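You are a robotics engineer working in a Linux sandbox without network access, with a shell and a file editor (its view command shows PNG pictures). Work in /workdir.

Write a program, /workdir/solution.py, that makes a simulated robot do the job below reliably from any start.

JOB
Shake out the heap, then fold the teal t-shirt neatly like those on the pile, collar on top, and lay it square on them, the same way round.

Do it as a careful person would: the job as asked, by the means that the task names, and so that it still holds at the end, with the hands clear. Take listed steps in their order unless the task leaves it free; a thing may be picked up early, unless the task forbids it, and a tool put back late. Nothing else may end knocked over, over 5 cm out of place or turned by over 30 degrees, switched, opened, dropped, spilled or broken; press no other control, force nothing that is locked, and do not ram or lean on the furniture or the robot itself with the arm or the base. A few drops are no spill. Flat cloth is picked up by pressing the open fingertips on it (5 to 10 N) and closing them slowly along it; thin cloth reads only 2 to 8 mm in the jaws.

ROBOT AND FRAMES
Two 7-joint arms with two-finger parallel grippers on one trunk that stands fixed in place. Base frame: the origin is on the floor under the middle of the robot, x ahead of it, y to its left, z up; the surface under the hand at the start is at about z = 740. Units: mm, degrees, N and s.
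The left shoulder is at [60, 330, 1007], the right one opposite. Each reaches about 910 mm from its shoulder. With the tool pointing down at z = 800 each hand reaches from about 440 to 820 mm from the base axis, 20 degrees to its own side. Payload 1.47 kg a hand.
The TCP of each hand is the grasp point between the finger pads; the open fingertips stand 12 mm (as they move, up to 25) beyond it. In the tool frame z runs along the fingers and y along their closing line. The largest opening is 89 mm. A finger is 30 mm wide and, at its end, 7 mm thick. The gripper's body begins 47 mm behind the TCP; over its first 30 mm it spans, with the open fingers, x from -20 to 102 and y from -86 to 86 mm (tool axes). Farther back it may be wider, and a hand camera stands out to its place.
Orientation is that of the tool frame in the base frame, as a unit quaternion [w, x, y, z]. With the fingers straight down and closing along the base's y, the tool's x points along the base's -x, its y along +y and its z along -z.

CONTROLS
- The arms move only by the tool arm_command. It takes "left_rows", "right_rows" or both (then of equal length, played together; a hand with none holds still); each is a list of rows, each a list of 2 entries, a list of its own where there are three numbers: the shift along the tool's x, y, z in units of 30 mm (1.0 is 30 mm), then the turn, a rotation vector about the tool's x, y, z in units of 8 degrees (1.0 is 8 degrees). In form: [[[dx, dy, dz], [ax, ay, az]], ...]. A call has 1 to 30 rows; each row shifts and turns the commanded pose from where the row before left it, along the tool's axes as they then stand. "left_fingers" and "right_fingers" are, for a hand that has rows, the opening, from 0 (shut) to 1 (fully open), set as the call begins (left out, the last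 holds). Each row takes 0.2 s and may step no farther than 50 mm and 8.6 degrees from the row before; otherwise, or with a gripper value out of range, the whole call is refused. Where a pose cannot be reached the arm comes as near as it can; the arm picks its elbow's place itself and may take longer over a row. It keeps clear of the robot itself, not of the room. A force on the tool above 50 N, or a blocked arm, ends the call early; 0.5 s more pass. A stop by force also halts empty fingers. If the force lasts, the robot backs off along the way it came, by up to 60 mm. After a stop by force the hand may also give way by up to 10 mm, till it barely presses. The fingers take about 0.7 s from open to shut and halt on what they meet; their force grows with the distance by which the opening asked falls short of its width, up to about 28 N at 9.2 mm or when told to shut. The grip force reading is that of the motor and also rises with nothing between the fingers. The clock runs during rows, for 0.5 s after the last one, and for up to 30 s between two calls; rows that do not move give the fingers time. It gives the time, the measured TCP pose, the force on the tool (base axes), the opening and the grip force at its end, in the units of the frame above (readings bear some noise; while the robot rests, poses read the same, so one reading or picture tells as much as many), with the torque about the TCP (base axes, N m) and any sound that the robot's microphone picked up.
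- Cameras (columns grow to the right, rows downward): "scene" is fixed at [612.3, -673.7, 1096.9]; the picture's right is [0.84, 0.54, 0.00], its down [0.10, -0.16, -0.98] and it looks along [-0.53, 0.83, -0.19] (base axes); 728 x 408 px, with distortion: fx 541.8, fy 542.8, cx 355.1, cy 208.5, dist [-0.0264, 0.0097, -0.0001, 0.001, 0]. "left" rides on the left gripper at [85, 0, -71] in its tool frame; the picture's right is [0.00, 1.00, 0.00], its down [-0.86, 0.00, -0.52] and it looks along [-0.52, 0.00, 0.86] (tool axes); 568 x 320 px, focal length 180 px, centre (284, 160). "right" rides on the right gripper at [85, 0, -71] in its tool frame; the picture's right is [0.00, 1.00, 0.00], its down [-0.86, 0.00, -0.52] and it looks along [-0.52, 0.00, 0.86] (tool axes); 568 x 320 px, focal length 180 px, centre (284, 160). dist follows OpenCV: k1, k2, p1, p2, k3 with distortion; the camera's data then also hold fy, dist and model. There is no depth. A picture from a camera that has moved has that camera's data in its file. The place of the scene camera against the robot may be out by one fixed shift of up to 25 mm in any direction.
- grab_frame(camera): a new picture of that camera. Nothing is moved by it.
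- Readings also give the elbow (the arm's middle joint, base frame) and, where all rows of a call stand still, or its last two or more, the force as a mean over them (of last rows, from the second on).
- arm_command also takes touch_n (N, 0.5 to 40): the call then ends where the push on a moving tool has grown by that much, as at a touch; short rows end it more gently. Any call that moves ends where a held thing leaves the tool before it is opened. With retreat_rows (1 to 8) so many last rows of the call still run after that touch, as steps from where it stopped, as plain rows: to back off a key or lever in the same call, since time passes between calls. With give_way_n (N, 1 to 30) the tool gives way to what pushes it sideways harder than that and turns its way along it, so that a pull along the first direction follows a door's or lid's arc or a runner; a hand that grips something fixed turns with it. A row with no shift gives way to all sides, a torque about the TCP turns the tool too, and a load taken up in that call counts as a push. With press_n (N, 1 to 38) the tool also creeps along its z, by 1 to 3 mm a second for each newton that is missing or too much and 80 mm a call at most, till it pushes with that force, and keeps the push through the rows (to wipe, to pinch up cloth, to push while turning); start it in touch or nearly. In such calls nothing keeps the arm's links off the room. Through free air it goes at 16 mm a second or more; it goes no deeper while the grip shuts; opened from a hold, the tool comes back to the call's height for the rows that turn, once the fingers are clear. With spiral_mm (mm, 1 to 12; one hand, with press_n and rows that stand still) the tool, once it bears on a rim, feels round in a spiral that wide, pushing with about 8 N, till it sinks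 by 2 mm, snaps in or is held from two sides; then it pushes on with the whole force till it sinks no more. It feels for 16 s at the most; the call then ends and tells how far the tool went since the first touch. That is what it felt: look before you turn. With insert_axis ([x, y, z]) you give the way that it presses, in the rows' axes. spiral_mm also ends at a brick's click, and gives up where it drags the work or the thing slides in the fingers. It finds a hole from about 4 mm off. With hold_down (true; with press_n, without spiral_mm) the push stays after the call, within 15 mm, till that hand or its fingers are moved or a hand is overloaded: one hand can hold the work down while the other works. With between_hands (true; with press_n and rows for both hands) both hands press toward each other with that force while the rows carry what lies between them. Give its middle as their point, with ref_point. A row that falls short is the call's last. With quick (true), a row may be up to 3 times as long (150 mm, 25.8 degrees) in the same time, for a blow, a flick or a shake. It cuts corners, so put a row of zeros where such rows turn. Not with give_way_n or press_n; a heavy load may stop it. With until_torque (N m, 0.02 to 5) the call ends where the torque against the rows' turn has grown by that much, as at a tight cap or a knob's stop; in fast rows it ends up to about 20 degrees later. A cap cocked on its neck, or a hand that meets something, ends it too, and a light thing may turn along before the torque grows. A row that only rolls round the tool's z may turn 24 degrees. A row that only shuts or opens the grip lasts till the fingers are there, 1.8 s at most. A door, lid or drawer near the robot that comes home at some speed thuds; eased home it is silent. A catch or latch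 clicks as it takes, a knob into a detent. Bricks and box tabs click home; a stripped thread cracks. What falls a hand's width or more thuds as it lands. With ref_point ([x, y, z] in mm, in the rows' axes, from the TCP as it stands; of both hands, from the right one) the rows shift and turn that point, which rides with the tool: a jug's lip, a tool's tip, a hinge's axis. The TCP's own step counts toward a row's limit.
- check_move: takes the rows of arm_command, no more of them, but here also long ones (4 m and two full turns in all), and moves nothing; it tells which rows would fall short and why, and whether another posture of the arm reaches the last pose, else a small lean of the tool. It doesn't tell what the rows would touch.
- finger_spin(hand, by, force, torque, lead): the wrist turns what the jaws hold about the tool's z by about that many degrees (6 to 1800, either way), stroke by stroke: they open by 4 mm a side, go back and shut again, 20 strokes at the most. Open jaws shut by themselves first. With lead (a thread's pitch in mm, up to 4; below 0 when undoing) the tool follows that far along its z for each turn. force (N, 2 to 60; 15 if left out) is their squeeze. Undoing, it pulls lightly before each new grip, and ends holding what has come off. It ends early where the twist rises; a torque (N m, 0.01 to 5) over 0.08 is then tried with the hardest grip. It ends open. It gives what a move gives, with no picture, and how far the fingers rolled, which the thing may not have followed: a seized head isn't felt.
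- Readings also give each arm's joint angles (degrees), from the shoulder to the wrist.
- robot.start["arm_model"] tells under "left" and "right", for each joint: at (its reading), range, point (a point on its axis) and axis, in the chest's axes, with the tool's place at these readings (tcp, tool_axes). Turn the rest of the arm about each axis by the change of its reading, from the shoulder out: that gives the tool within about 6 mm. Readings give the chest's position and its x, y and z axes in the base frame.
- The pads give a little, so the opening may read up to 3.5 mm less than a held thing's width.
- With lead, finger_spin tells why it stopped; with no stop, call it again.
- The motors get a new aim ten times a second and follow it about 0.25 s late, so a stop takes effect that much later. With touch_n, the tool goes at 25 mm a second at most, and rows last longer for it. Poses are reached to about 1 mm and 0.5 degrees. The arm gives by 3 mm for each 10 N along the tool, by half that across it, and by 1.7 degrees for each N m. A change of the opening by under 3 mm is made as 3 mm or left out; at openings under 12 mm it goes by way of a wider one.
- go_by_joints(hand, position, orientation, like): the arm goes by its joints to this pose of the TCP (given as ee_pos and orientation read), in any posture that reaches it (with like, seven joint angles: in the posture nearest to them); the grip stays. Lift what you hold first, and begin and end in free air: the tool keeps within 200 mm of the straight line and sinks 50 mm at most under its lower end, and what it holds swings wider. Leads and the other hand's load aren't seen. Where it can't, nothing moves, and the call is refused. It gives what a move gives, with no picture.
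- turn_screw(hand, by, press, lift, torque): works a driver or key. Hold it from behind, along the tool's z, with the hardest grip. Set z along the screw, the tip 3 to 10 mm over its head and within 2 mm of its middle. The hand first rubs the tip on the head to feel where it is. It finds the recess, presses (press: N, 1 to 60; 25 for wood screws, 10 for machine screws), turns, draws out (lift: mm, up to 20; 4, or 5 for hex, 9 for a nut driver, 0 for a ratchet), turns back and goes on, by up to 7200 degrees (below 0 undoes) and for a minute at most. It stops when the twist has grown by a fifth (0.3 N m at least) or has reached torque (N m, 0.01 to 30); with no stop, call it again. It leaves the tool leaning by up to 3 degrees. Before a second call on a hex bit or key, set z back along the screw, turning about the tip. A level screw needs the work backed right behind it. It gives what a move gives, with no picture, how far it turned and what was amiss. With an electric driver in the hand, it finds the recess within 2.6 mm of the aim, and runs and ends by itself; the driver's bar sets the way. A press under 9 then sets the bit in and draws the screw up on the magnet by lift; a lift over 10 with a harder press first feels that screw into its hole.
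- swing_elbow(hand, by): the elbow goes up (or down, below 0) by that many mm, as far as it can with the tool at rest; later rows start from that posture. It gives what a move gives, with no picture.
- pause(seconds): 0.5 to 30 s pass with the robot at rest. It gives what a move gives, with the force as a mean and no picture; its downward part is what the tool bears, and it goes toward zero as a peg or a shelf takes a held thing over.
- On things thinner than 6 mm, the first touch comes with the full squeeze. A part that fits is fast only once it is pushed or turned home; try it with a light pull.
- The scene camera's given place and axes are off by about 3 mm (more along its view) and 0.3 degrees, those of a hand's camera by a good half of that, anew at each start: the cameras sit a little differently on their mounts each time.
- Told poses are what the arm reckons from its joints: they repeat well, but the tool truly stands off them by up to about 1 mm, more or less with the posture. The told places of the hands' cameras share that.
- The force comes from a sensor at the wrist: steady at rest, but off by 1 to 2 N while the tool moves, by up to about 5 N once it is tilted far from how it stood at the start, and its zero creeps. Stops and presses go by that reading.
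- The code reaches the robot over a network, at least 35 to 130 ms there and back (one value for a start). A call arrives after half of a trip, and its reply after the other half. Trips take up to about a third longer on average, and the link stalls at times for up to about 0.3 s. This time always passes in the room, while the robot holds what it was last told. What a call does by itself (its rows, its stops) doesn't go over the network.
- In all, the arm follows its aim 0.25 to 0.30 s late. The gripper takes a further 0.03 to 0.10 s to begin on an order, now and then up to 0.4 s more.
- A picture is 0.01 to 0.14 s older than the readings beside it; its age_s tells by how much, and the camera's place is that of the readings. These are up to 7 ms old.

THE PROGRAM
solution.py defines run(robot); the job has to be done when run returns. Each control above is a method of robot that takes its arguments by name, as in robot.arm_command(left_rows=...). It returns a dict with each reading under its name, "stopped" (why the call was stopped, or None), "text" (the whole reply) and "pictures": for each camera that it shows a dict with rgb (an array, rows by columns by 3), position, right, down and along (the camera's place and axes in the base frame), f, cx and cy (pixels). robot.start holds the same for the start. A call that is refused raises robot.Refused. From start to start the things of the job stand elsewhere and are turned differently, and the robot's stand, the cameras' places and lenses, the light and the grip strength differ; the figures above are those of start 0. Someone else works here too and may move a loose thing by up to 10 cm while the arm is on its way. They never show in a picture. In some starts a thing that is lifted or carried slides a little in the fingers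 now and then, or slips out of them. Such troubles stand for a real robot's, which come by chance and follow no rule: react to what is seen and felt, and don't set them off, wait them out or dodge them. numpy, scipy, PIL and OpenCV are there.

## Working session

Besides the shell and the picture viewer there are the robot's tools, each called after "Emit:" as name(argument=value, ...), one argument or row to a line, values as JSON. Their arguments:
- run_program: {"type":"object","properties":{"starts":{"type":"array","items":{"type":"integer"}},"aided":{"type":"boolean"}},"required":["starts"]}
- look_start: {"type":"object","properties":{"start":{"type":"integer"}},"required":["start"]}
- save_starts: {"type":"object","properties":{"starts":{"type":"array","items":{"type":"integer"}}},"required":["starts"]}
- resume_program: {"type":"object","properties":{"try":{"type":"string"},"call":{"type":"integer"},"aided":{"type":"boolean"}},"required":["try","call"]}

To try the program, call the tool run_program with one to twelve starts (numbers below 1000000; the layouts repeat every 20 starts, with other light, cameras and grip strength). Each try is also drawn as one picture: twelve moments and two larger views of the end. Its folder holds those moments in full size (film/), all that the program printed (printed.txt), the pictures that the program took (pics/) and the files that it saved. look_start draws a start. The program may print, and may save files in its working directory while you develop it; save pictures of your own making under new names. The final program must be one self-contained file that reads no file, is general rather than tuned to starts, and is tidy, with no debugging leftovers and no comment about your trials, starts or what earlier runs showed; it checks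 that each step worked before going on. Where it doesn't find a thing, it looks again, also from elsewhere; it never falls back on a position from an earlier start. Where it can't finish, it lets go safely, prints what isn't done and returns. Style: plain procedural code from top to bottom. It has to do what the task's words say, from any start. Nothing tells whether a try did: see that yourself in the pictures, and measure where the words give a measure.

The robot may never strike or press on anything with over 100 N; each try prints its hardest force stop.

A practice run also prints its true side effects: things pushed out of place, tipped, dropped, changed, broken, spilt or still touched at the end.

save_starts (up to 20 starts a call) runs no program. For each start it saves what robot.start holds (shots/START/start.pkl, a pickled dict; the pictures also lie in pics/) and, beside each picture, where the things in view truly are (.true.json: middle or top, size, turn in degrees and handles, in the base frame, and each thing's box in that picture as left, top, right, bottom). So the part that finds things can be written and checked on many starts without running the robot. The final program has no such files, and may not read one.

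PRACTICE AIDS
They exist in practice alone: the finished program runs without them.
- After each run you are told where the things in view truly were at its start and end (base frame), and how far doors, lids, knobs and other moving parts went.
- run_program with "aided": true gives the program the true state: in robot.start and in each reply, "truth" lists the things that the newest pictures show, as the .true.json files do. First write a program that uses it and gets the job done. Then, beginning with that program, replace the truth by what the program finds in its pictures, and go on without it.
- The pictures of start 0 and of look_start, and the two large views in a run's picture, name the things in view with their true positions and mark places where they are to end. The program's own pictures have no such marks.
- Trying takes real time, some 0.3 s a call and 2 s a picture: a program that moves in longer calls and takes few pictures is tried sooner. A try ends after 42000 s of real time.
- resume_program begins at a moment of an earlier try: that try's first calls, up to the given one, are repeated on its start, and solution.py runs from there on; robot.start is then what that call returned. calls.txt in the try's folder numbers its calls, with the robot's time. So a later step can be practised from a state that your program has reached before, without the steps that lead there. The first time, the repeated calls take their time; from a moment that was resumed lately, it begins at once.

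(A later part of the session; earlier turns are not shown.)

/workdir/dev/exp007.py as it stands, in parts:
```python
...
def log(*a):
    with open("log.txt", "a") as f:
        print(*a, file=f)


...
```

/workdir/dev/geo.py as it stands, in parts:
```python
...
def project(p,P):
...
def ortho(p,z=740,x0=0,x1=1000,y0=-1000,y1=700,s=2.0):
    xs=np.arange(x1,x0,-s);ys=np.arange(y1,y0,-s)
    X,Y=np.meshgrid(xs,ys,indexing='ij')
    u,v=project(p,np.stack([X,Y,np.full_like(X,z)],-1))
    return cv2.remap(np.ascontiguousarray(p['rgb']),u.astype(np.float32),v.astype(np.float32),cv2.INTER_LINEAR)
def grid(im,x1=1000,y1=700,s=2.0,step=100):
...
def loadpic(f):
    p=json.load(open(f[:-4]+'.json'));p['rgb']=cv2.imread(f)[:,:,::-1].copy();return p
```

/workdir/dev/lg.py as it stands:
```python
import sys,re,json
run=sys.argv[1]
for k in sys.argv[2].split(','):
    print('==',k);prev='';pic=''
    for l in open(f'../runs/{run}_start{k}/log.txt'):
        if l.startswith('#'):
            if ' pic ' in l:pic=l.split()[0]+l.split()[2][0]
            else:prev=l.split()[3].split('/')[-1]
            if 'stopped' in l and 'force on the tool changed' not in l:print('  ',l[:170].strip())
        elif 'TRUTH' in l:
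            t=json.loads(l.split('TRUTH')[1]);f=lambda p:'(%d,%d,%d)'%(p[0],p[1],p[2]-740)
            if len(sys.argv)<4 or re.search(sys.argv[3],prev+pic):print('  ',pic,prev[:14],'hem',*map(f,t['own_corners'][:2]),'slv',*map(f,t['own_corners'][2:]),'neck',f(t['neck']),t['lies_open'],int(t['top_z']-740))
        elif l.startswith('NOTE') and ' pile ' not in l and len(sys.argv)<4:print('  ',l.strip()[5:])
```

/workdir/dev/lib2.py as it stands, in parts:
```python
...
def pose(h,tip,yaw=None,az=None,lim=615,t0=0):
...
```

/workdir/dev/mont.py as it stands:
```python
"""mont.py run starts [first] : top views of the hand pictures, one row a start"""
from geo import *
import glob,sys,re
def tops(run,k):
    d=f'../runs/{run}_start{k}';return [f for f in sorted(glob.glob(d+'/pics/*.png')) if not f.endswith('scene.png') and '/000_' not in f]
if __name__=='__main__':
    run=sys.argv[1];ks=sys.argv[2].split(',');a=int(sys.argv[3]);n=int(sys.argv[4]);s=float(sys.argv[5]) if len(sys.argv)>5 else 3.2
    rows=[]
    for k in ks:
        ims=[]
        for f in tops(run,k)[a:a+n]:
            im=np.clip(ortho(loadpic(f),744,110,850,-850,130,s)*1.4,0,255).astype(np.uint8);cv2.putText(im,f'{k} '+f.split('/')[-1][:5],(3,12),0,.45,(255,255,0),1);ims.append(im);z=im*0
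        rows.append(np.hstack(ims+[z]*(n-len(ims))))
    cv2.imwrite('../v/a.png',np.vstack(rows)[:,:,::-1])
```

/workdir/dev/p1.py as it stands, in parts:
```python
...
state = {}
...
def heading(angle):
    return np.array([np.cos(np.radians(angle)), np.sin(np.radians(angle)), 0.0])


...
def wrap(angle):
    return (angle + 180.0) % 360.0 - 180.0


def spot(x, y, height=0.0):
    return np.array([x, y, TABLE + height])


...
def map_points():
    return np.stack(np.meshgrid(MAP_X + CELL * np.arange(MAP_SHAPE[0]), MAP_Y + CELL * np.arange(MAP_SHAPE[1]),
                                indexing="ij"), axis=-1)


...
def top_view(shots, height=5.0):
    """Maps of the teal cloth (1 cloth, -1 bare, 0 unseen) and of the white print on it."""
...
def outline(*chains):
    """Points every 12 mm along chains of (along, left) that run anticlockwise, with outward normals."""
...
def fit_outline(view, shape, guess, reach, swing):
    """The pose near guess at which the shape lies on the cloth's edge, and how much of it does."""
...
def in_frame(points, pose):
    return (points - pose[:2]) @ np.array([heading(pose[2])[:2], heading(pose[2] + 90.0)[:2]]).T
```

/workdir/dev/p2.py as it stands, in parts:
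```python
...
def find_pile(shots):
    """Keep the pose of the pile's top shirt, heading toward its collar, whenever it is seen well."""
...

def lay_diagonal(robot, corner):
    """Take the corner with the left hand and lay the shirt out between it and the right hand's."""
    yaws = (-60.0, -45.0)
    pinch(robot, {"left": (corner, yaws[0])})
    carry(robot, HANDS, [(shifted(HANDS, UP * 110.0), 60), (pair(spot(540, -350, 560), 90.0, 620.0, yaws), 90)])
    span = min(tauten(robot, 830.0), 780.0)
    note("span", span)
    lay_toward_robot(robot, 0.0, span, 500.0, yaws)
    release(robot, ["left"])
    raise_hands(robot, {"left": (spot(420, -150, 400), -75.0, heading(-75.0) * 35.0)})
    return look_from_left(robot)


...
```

```bash
cd /workdir/dev; python - <<'E'
from geo import *
import glob
ims=[]
for k in (9,10,11,1):
    fs=sorted(glob.glob(f'../runs/007_start{k}/film/*'));print(k,[f.split('/')[-1] for f in fs])
E
python lg.py 007 9,10,11 'lay_tow|release|raise' | tail -30; python mont.py 007 9,10,11,1,8 7 6 3.2
```

```text
9 ['00_0s.png', '01_13s.png', '02_24s.png', '03_35s.png', '04_44s.png', '05_56s.png', '06_64s.png', '07_78s.png', '08_90s.png', '09_103s.png', '10_118s.png', '11_127s.png']
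10 ['00_0s.png', '01_15s.png', '02_27s.png', '03_40s.png', '04_45s.png', '05_62s.png', '06_62s.png', '07_75s.png', '08_88s.png', '09_101s.png', '10_116s.png', '11_126s.png']
11 ['00_0s.png', '01_15s.png', '02_25s.png', '03_31s.png', '04_43s.png', '05_56s.png', '06_63s.png', '07_75s.png', '08_92s.png', '09_98s.png', '10_111s.png', '11_118s.png']
1 ['00_0s.png', '01_15s.png', '02_28s.png', '03_42s.png', '04_49s.png', '05_60s.png', '06_60s.png', '07_73s.png', '08_85s.png', '09_98s.png', '10_116s.png', '11_125s.png']
== 9
   #19l raise_hands hem (427,-104,4) (321,-132,2) slv (412,16,11) (403,-172,1) neck (226,-58,3) 0.12 126
   #46l raise_hands hem (243,-706,28) (379,-327,18) slv (392,-11,20) (527,-348,5) neck (307,-52,6) 0.42 45
   #55 t=116.0 w=5085 survey/raise_hands n=5 stopped in row 5 (left hand): the arm was blocked (forearm on something outside); the commanded pose is now the measured one
   #61l raise_hands hem (238,-622,40) (466,-622,2) slv (757,-165,6) (286,-138,5) neck (406,-27,2) 0.74 40
== 10
   #19l raise_hands hem (427,-104,4) (322,-132,2) slv (411,16,11) (402,-172,1) neck (226,-65,3) 0.12 127
   #46l raise_hands hem (248,-726,22) (422,-347,18) slv (241,3,23) (485,-309,2) neck (256,-34,47) 0.35 57
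   #55 t=113.9 w=5051 survey/raise_hands n=5 stopped in row 5 (left hand): the arm was blocked; the commanded pose is now the measured one
   #61l raise_hands hem (251,-654,27) (481,-535,2) slv (735,-164,7) (314,-153,6) neck (384,-28,2) 0.73 38
== 11
   #19l raise_hands hem (427,-104,4) (323,-131,2) slv (413,14,11) (402,-172,1) neck (223,-81,5) 0.12 129
   #46l raise_hands hem (234,-755,16) (490,-459,18) slv (204,12,14) (661,-484,1) neck (501,-142,2) 0.64 41
   #55 t=114.2 w=4719 survey/raise_hands n=5 stopped in row 5 (left hand): the arm was blocked (forearm on something outside); the commanded pose is now the measured one
   #58 t=117.6 w=4728 free_left_hand/raise_hands n=2 stopped in row 2 (left hand): the arm was blocked (forearm on something outside); the commanded pose is now the measured
```

View /workdir/runs/007_start11/film.png

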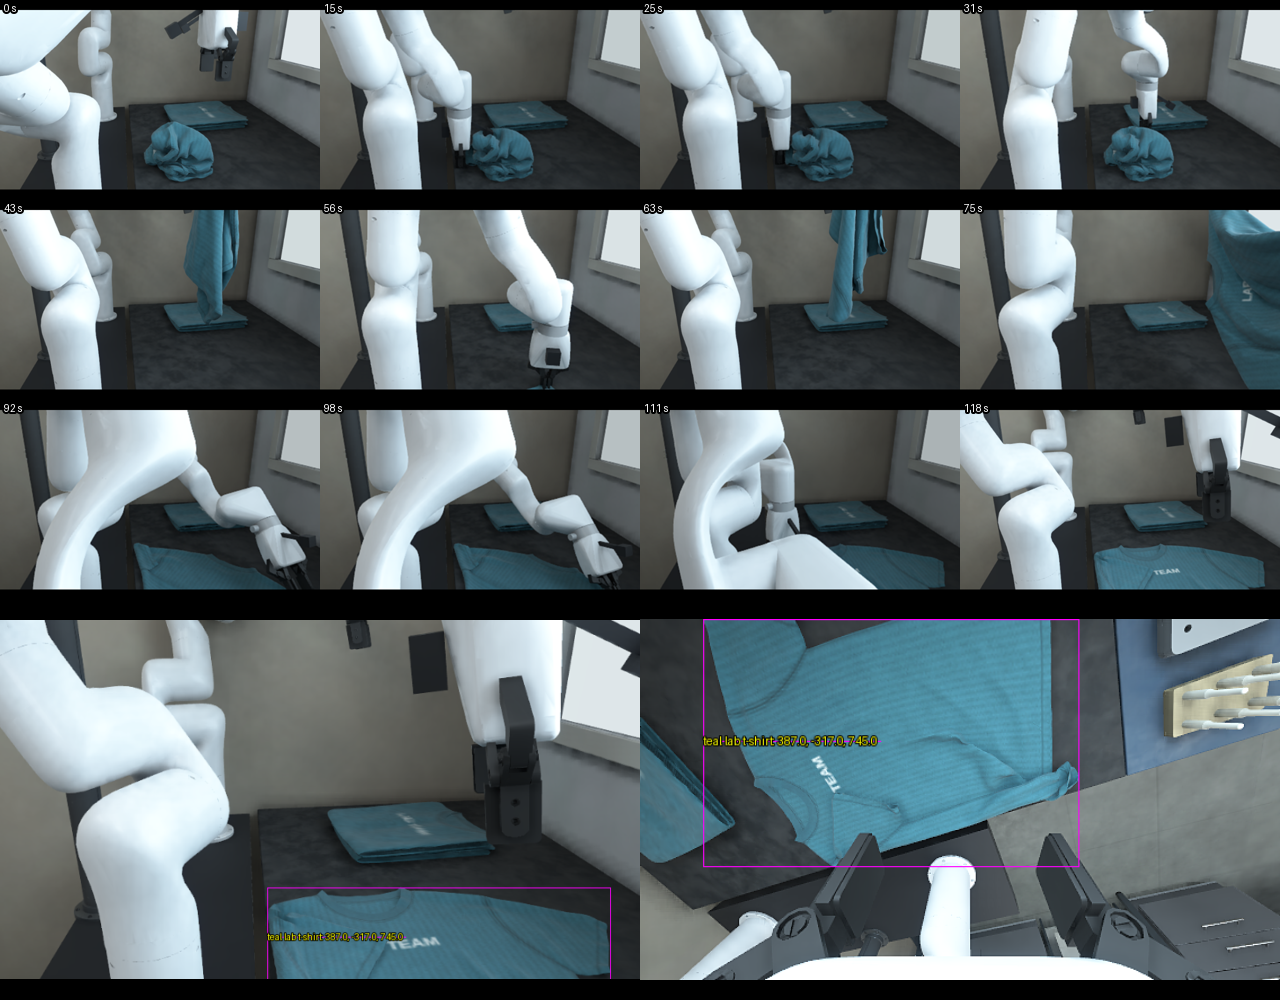

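```bash
cd /workdir/dev; python - <<'E'
from geo import *
import glob,re,json
ims=[]
for k in range(12):
    L=open(f'../runs/007_start{k}/log.txt').read().split('\n');last=None
    for l in L:
        m=re.match(r'#(\d+) pic left',l)
        if m:last=int(m.group(1))
        if 'NOTE' in l and 'diagonal' in l:
            fs=sorted(glob.glob(f'../runs/007_start{k}/pics/*left.png'));f=min(fs,key=lambda f:abs(int(f.split('/')[-1][:3])-last-2))
            im=np.clip(ortho(loadpic(f),744,150,800,-820,100,2.2)*1.3,0,255).astype(np.uint8);im=grid(im,800,100,2.2);cv2.putText(im,f'{k} {last} '+f.split('/')[-1],(30,14),0,.5,(255,255,0),1);ims.append(im)
while len(ims)%4:ims.append(ims[0]*0)
cv2.imwrite('../v/a.png',np.vstack([np.hstack(ims[i:i+4]) for i in range(0,len(ims),4)])[:,:,::-1])
E
```

```text
(no output)
```

View /workdir/v/a.png

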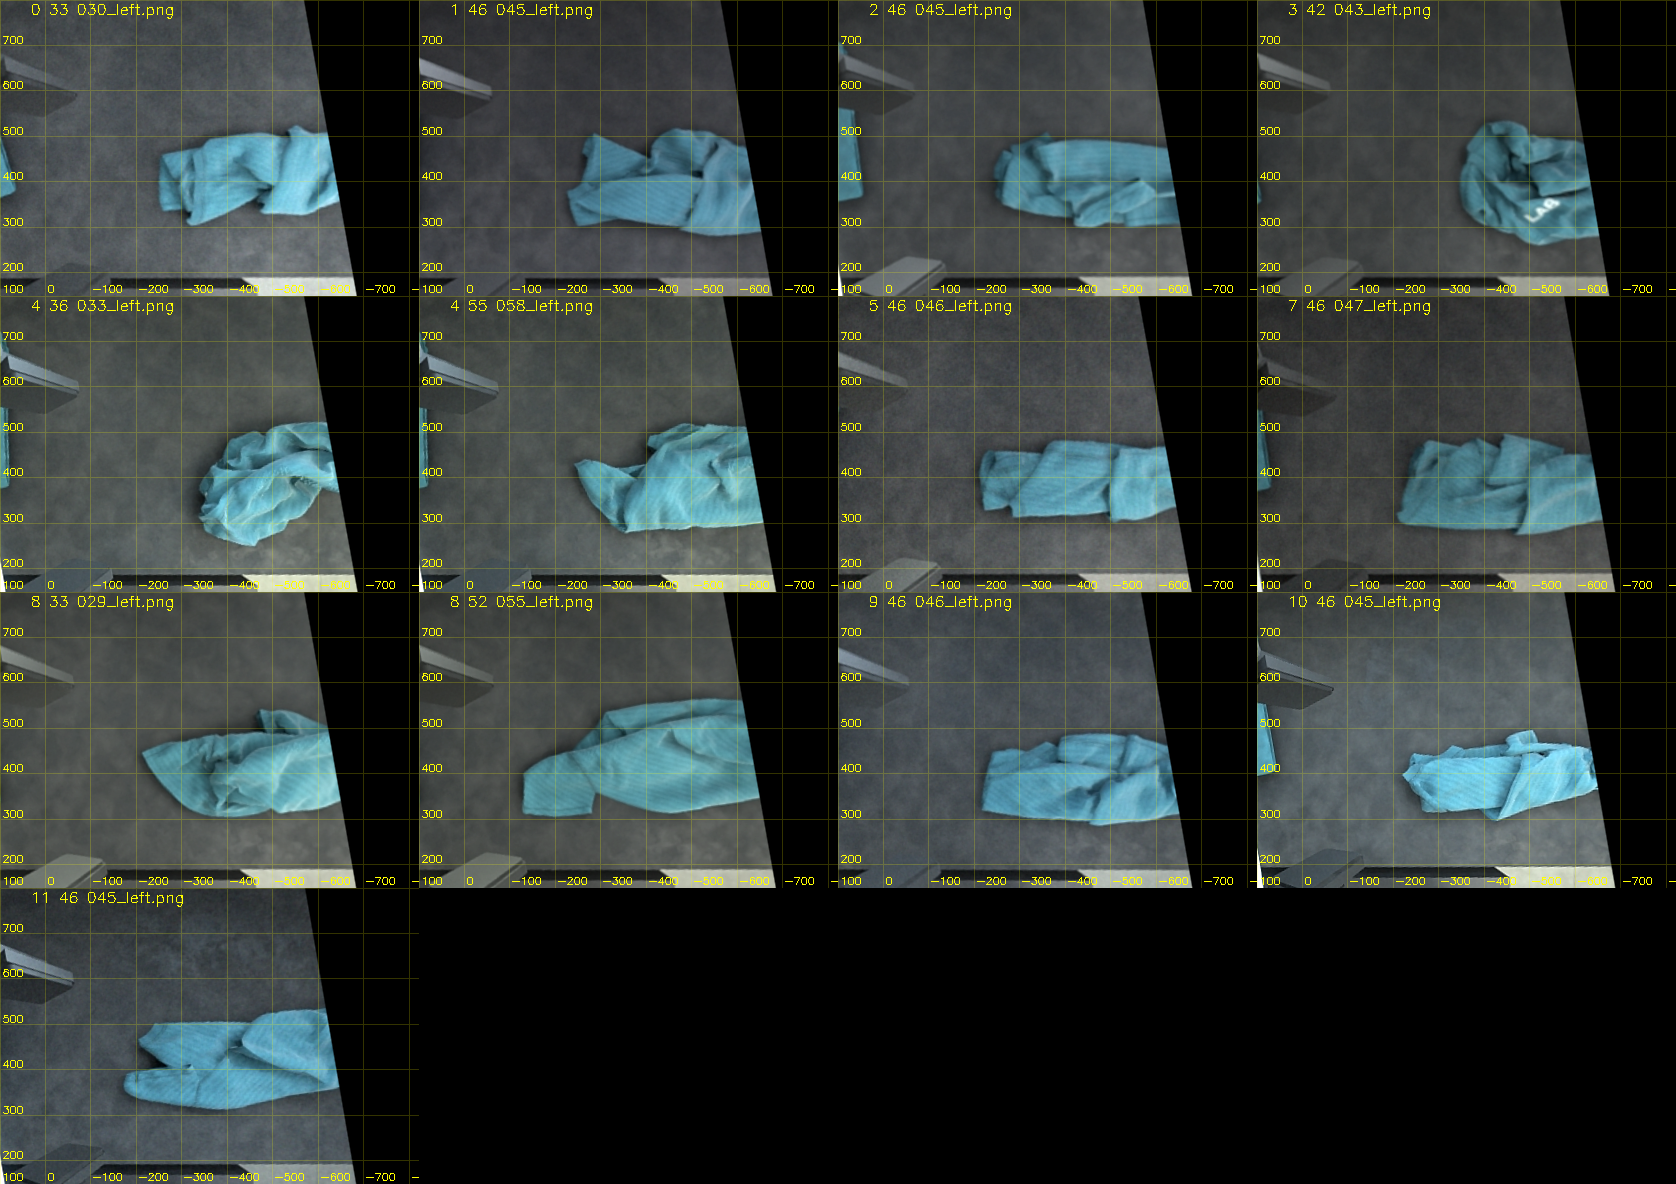

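```bash
cd /workdir/dev; cat > pn.py <<'E'
"""pn.py run starts regex [cam] [scale] [cols]: top views of the picture before each NOTE that matches"""
from geo import *
import glob,re,json,sys
def noted(run,k,pat,cam='left'):
    d=f'../runs/{run}_start{k}';fs=[f for f in sorted(glob.glob(f'{d}/pics/*{cam}.png')) if '/000_' not in f];n=0;out=[];tr=None
    for l in open(d+'/log.txt'):
        if re.match(r'#\d+ pic '+cam,l):n+=1
        if 'TRUTH' in l:tr=json.loads(l.split('TRUTH')[1])
        if l.startswith('NOTE') and re.search(pat,l) and n:out.append((fs[n-1],l.strip(),tr))
    return out
if __name__=='__main__':
    a=sys.argv;s=float(a[5]) if len(a)>5 else 2.2;cols=int(a[6]) if len(a)>6 else 4;ims=[]
    for k in a[2].split(','):
        for f,l,tr in noted(a[1],k,a[3],a[4] if len(a)>4 else 'left'):
            im=np.clip(ortho(loadpic(f),744,150,800,-820,100,s)*1.3,0,255).astype(np.uint8);im=grid(im,800,100,s);cv2.putText(im,f'{k} '+f.split('/')[-1][:5]+' '+l.split()[1],(30,14),0,.5,(255,255,0),1);ims.append(im)
            if tr:
                for p,c in zip(tr['own_corners']+[tr['neck']],[(255,0,0)]*2+[(255,0,255)]*2+[(255,255,255)]):cv2.circle(im,(int((100-p[1])/s),int((800-p[0])/s)),3,c,1)
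    while len(ims)%cols:ims.append(ims[0]*0)
    cv2.imwrite('../v/a.png',np.vstack([np.hstack(ims[i:i+cols]) for i in range(0,len(ims),cols)])[:,:,::-1])
E
python pn.py 007 0,1,2,3,4,5,7,8,9,10,11 diagonal
```

```text
(no output)
```

View /workdir/v/a.png

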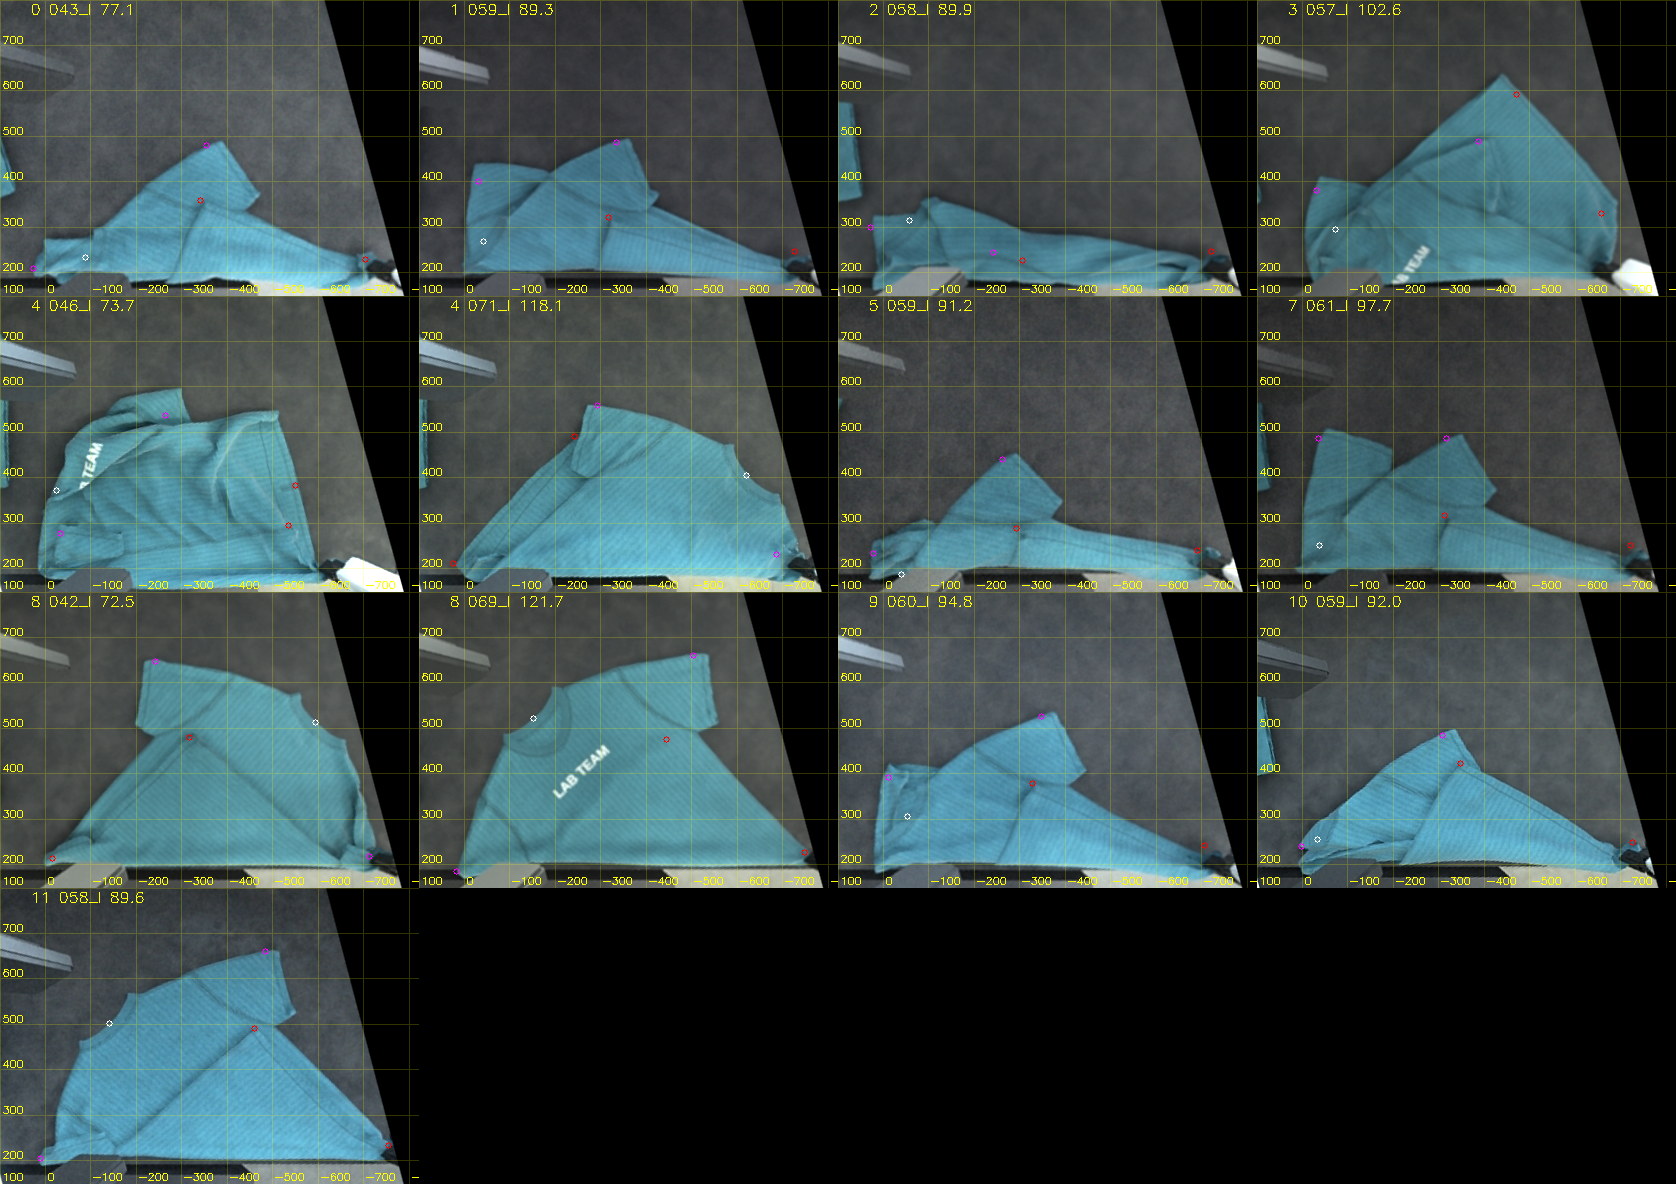

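```bash
cd /workdir/dev
python - <<'E'
from pn import *
exec(open('p1.py').read())
np.set_printoptions(precision=1,suppress=True)
S=outline([(-50,-200),(0,-77),(-25,0),(0,77),(-50,200)])
ims=[]
fs=[noted('007',8,'diagonal')[0][0],noted('007',8,'diagonal')[1][0],noted('007',11,'diagonal')[0][0],noted('007',4,'diagonal')[1][0]]+[sorted(glob.glob(f'../runs/007_start{k}/pics/*left.png'))[-1] for k in(9,10)]
for f,g in zip(fs,[(530,-590,-45),(530,-140,45),(520,-140,45),(420,-620,-45),(400,-10,90),(400,-10,90)]):
    p=loadpic(f);v,w=top_view([(p,88.8)]);pose,m=fit_outline(v,S,g,60,21);print(f,pose,m,w.sum())
    if w.sum():q=in_frame(map_points()[w],pose);print(q.mean(0),q.min(0),q.max(0))
    s=1.5;A,B=np.meshgrid(np.arange(50,-500,-s),np.arange(420,-420,-s),indexing='ij')
    P=spot(pose[0],pose[1],4)+A[...,None]*heading(pose[2])+B[...,None]*heading(pose[2]+90);u,vv=project(p,P)
    im=np.clip(cv2.remap(p['rgb'],u.astype(np.float32),vv.astype(np.float32),1)*1.3,0,255).astype(np.uint8);im=grid(im,50,420,s,50);ims.append(im)
cv2.imwrite('../v/a.png',np.vstack([np.hstack(ims[i:i+3]) for i in(0,3)])[:,:,::-1])
E
```

```text
../runs/007_start8/pics/042_left.png [ 530. -592.  -42.] 0.7001881003379822 0
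../runs/007_start8/pics/069_left.png [ 536.  -144.    43.5] 0.831028163433075 243
[-171.3    4.7] [-181.7  -66.9] [-159.4   84. ]
../runs/007_start11/pics/058_left.png [ 512.  -132.    44.2] 0.7819071412086487 0
../runs/007_start4/pics/071_left.png [ 416.  -640.   -45.8] 0.9146701693534851 0
../runs/007_start9/pics/079_left.png [408.   -4.   89.2] 0.919810950756073 491
[11.3 -4.5] [-183.   -68.3] [343.4  78.8]
../runs/007_start10/pics/078_left.png [390.   -4.   90.8] 0.7819235324859619 327
[-61.5 -58. ] [-181.7 -191.2] [265.9  59.3]
```

View /workdir/v/a.png

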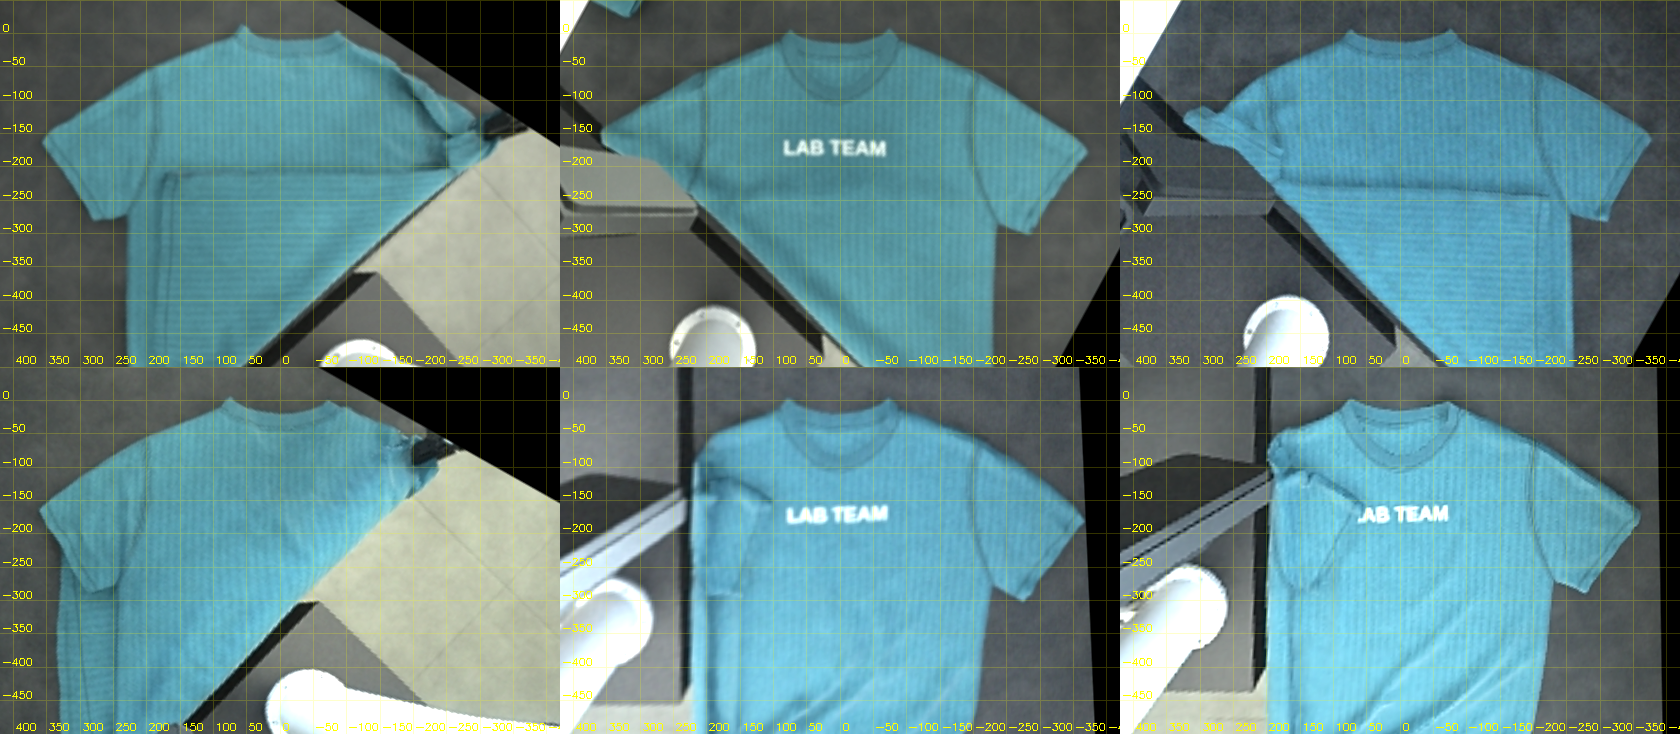

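```bash
cd /workdir/dev; grep -l "left the" ../runs/00[57]_*/*.txt; grep -h stopped ../runs/007_*/log.txt | cut -d' ' -f6- | cut -c1-90 | sort | uniq -c | sort -rn | head; python - <<'E'
from pn import *
import time
exec(open('p1.py').read());exec(open('p2.py').read())
def note(*a):pass
np.set_printoptions(precision=1,suppress=True)
ims=[]
for k in range(12):
    th=[o for c in('left','scene') for o in json.load(open(f'../shots/{k}/pics/000_{c}.true.json'))['things'] if 'folded' in o['name']]
    top=[o for o in th if o['centre'][2]>760][0];low=[o for o in th if o['centre'][2]<760][0]
    T=np.array([*top['centre'][:2],wrap(top['yaw']+90)])
    if abs(T[2])>90:T[2]=wrap(T[2]+180)
    p=loadpic(noted('007',k,'pile')[0][0]);state.clear();t=time.process_time();find_pile([(p,88.8)]);t=time.process_time()-t;v,w=top_view([(p,88.8)],40)
    q=in_frame(map_points()[w],T);q=q[(np.abs(q)<[60,120]).all(1)];e=np.linalg.svd(q-q.mean(0),full_matrices=False)[2][0]
    print(k,T,'low',in_frame(np.array(low['centre'][:2]),T),round(low['yaw']-top['yaw'],1),'fit',in_frame(state['pile'][:2],T),round(state['pile'][2]-T[2],1),'print',len(q),q.mean(0),(q.max(0)+q.min(0))/2,round(np.degrees(np.arctan(-e[0]/e[1])),1),round(t,2))
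    s=1.5;A,B=np.meshgrid(np.arange(225,-225,-s),np.arange(200,-200,-s),indexing='ij')
    u,vv=project(p,spot(T[0],T[1],40)+A[...,None]*heading(T[2])+B[...,None]*heading(T[2]+90))
    im=np.clip(cv2.remap(p['rgb'],u.astype(np.float32),vv.astype(np.float32),1)*1.3,0,255).astype(np.uint8);cv2.rectangle(im,(int(57/s),int(39/s)),(int(343/s),int(411/s)),(255,0,0),1);ims.append(im)
cv2.imwrite('../v/a.png',np.vstack([np.hstack(ims[i:i+6]) for i in(0,6)])[:,:,::-1])
E
```

```text
../runs/005_start1/printed.txt
     16 stopped in row 4 (right hand): the force on the tool changed by as much as was asked; the 
      5 stopped in row 8 (left hand): the force on the tool changed by as much as was asked; the c
      3 stopped in row 7 (left hand): the force on the tool changed by as much as was asked; the c
      3 stopped in row 5 (left hand): the arm was blocked (forearm on something outside); the comm
      2 stopped in row 7 (right hand): the force on the tool changed by as much as was asked; the 
      2 stopped in row 6 (left hand): the force on the tool changed by as much as was asked; the c
      2 stopped in row 5 (right hand): the force on the tool changed by as much as was asked; the 
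      2 stopped in row 10 (right hand): the force on the tool changed by as much as was asked; the
      2 reply["stopped"])
      2 (left hand): the arm was blocked (forearm on something outside); the commanded pose is now
0 [507. 243.  18.] low [12.9  4.2] -3.0 fit [ 9.9 -2. ] 0.0 print 291 [ 8.  -7.8] [ 8.8 -2.8] 0.4 0.29
1 [486. 238.   0.] low [17.  3.] -3.0 fit [10.7  0.6] -0.8 print 276 [ 6.  -7.2] [ 6.  -2.5] 0.1 0.29
2 [527. 200.   8.] low [15.8 11.9] -3.0 fit [8.  1.7] -0.5 print 308 [ 4.2 -4.3] [4.3 0. ] 0.5 0.29
3 [489. 261.  16.] low [14.3  6.3] -3.0 fit [12.1 -1.1] -0.2 print 290 [ 9.4 -7.4] [ 9.6 -2.5] 0.3 0.29
4 [553. 220.   3.] low [15.3  6.2] -3.0 fit [ 8.2 -1.6] -0.8 print 295 [ 5.7 -5.7] [ 6.3 -1.4] 0.1 0.56
5 [535. 242. -15.] low [12.9  9.7] -3.0 fit [8.4 1.5] 0.0 print 296 [ 6.1 -4. ] [ 6.6 -0.2] 0.6 0.28
6 [509. 212. -10.] low [14.6  3.6] -2.0 fit [8.9 0.8] -0.5 print 283 [ 5.9 -6.4] [ 6.8 -2.2] 0.7 0.27Traceback (most recent call last):
  File "<stdin>", line 9, in <module>
IndexError: list index out of range
```

View /workdir/v/a.png

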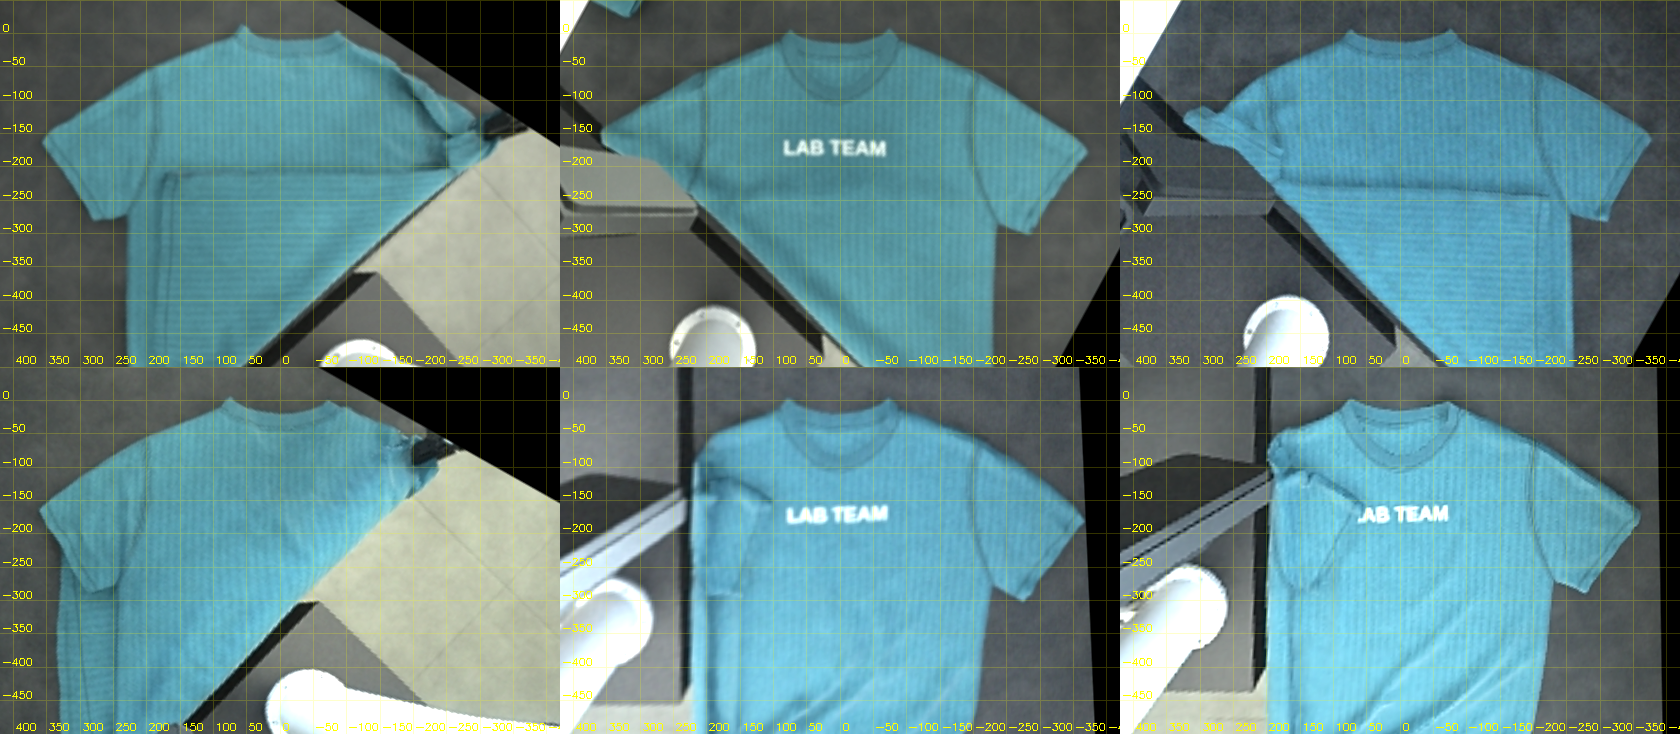

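```bash
cd /workdir/dev; grep "left the" ../runs/005_start1/printed.txt | cut -c1-300; cat > tP5.py <<'E'
from pn import *
import time
exec(open('p1.py').read());exec(open('p2.py').read())
def note(*a):pass
np.set_printoptions(precision=1,suppress=True)
ims=[]
for k in range(12):
    th=[o for c in('left','scene') for o in json.load(open(f'../shots/{k}/pics/000_{c}.true.json'))['things'] if 'folded' in o['name']]
    top=[o for o in th if o['centre'][2]>760][0]
    if k==0:print(top)
    T=np.array([*top['centre'][:2],wrap(top['yaw']+90)])
    if abs(T[2])>90:T[2]=wrap(T[2]+180)
    p=loadpic(noted('007',k,'pile')[0][0]);state.clear();find_pile([(p,88.8)]);v,w=top_view([(p,88.8)],40)
    q=in_frame(map_points()[w],T);q=q[(np.abs(q)<[60,120]).all(1)];e=np.linalg.svd(q-q.mean(0),full_matrices=False)[2][0]
    print(k,T,'fit',in_frame(state['pile'][:2],T),round(state['pile'][2]-T[2],1),'print',len(q),q.mean(0),(q.max(0)+q.min(0))/2,round(np.degrees(np.arctan(-e[0]/e[1])),1))
    s=1.5;A,B=np.meshgrid(np.arange(225,-225,-s),np.arange(200,-200,-s),indexing='ij')
    u,vv=project(p,spot(T[0],T[1],40)+A[...,None]*heading(T[2])+B[...,None]*heading(T[2]+90))
    im=np.clip(cv2.remap(p['rgb'],u.astype(np.float32),vv.astype(np.float32),1)*1.3,0,255).astype(np.uint8);cv2.rectangle(im,(int(57/s),int(39/s)),(int(343/s),int(411/s)),(255,0,0),1);ims.append(im)
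cv2.imwrite('../v/a.png',np.vstack([np.hstack(ims[i:i+6]) for i in(0,6)])[:,:,::-1])
E
python tP5.py
```

```text
[taut] t=80.3 wall=3036 stop=stopped in row 3 (left hand): the held thing left the tool; the commanded pose is now the measured one
{'name': 'folded teal t-shirt', 'centre': [507.0, 243.0, 769.0], 'size': [286.0, 372.0, 20.0], 'yaw': -72.0, 'tilt': 0, 'foot_top_z': [760.0, 779.0], 'box': [280, 52, 412, 199]}
0 [507. 243.  18.] fit [ 9.9 -2. ] 0.0 print 291 [ 8.  -7.8] [ 8.8 -2.8] 0.4
1 [486. 238.   0.] fit [10.7  0.6] -0.8 print 276 [ 6.  -7.2] [ 6.  -2.5] 0.1
2 [527. 200.   8.] fit [8.  1.7] -0.5 print 308 [ 4.2 -4.3] [4.3 0. ] 0.5
3 [489. 261.  16.] fit [12.1 -1.1] -0.2 print 290 [ 9.4 -7.4] [ 9.6 -2.5] 0.3
4 [553. 220.   3.] fit [ 8.2 -1.6] -0.8 print 295 [ 5.7 -5.7] [ 6.3 -1.4] 0.1
5 [535. 242. -15.] fit [8.4 1.5] 0.0 print 296 [ 6.1 -4. ] [ 6.6 -0.2] 0.6
6 [509. 212. -10.] fit [8.9 0.8] -0.5 print 283 [ 5.9 -6.4] [ 6.8 -2.2] 0.7
7 [535. 224.   8.] fit [ 9.4 -2.9] 0.2 print 302 [ 6.6 -9.5] [ 7.3 -4.6] 1.1
8 [474. 264.  14.] fit [10.7  1.2] -0.5 print 297 [ 8.5 -5.6] [ 8.4 -0.7] 0.3
9 [429. 264. -11.] fit [7.3 1.5] -0.2 print 310 [ 5.1 -4.4] [ 5.1 -1.5] -0.2
10 [552. 215.  10.] fit [8.6 5.5] -0.2 print 262 [ 5.5 -2.8] [6.3 2.6] 0.4
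11 [546. 251.   5.] fit [6.7 1.9] 0.2 print 267 [ 3.4 -4.9] [4.4 0.5] 0.4
```

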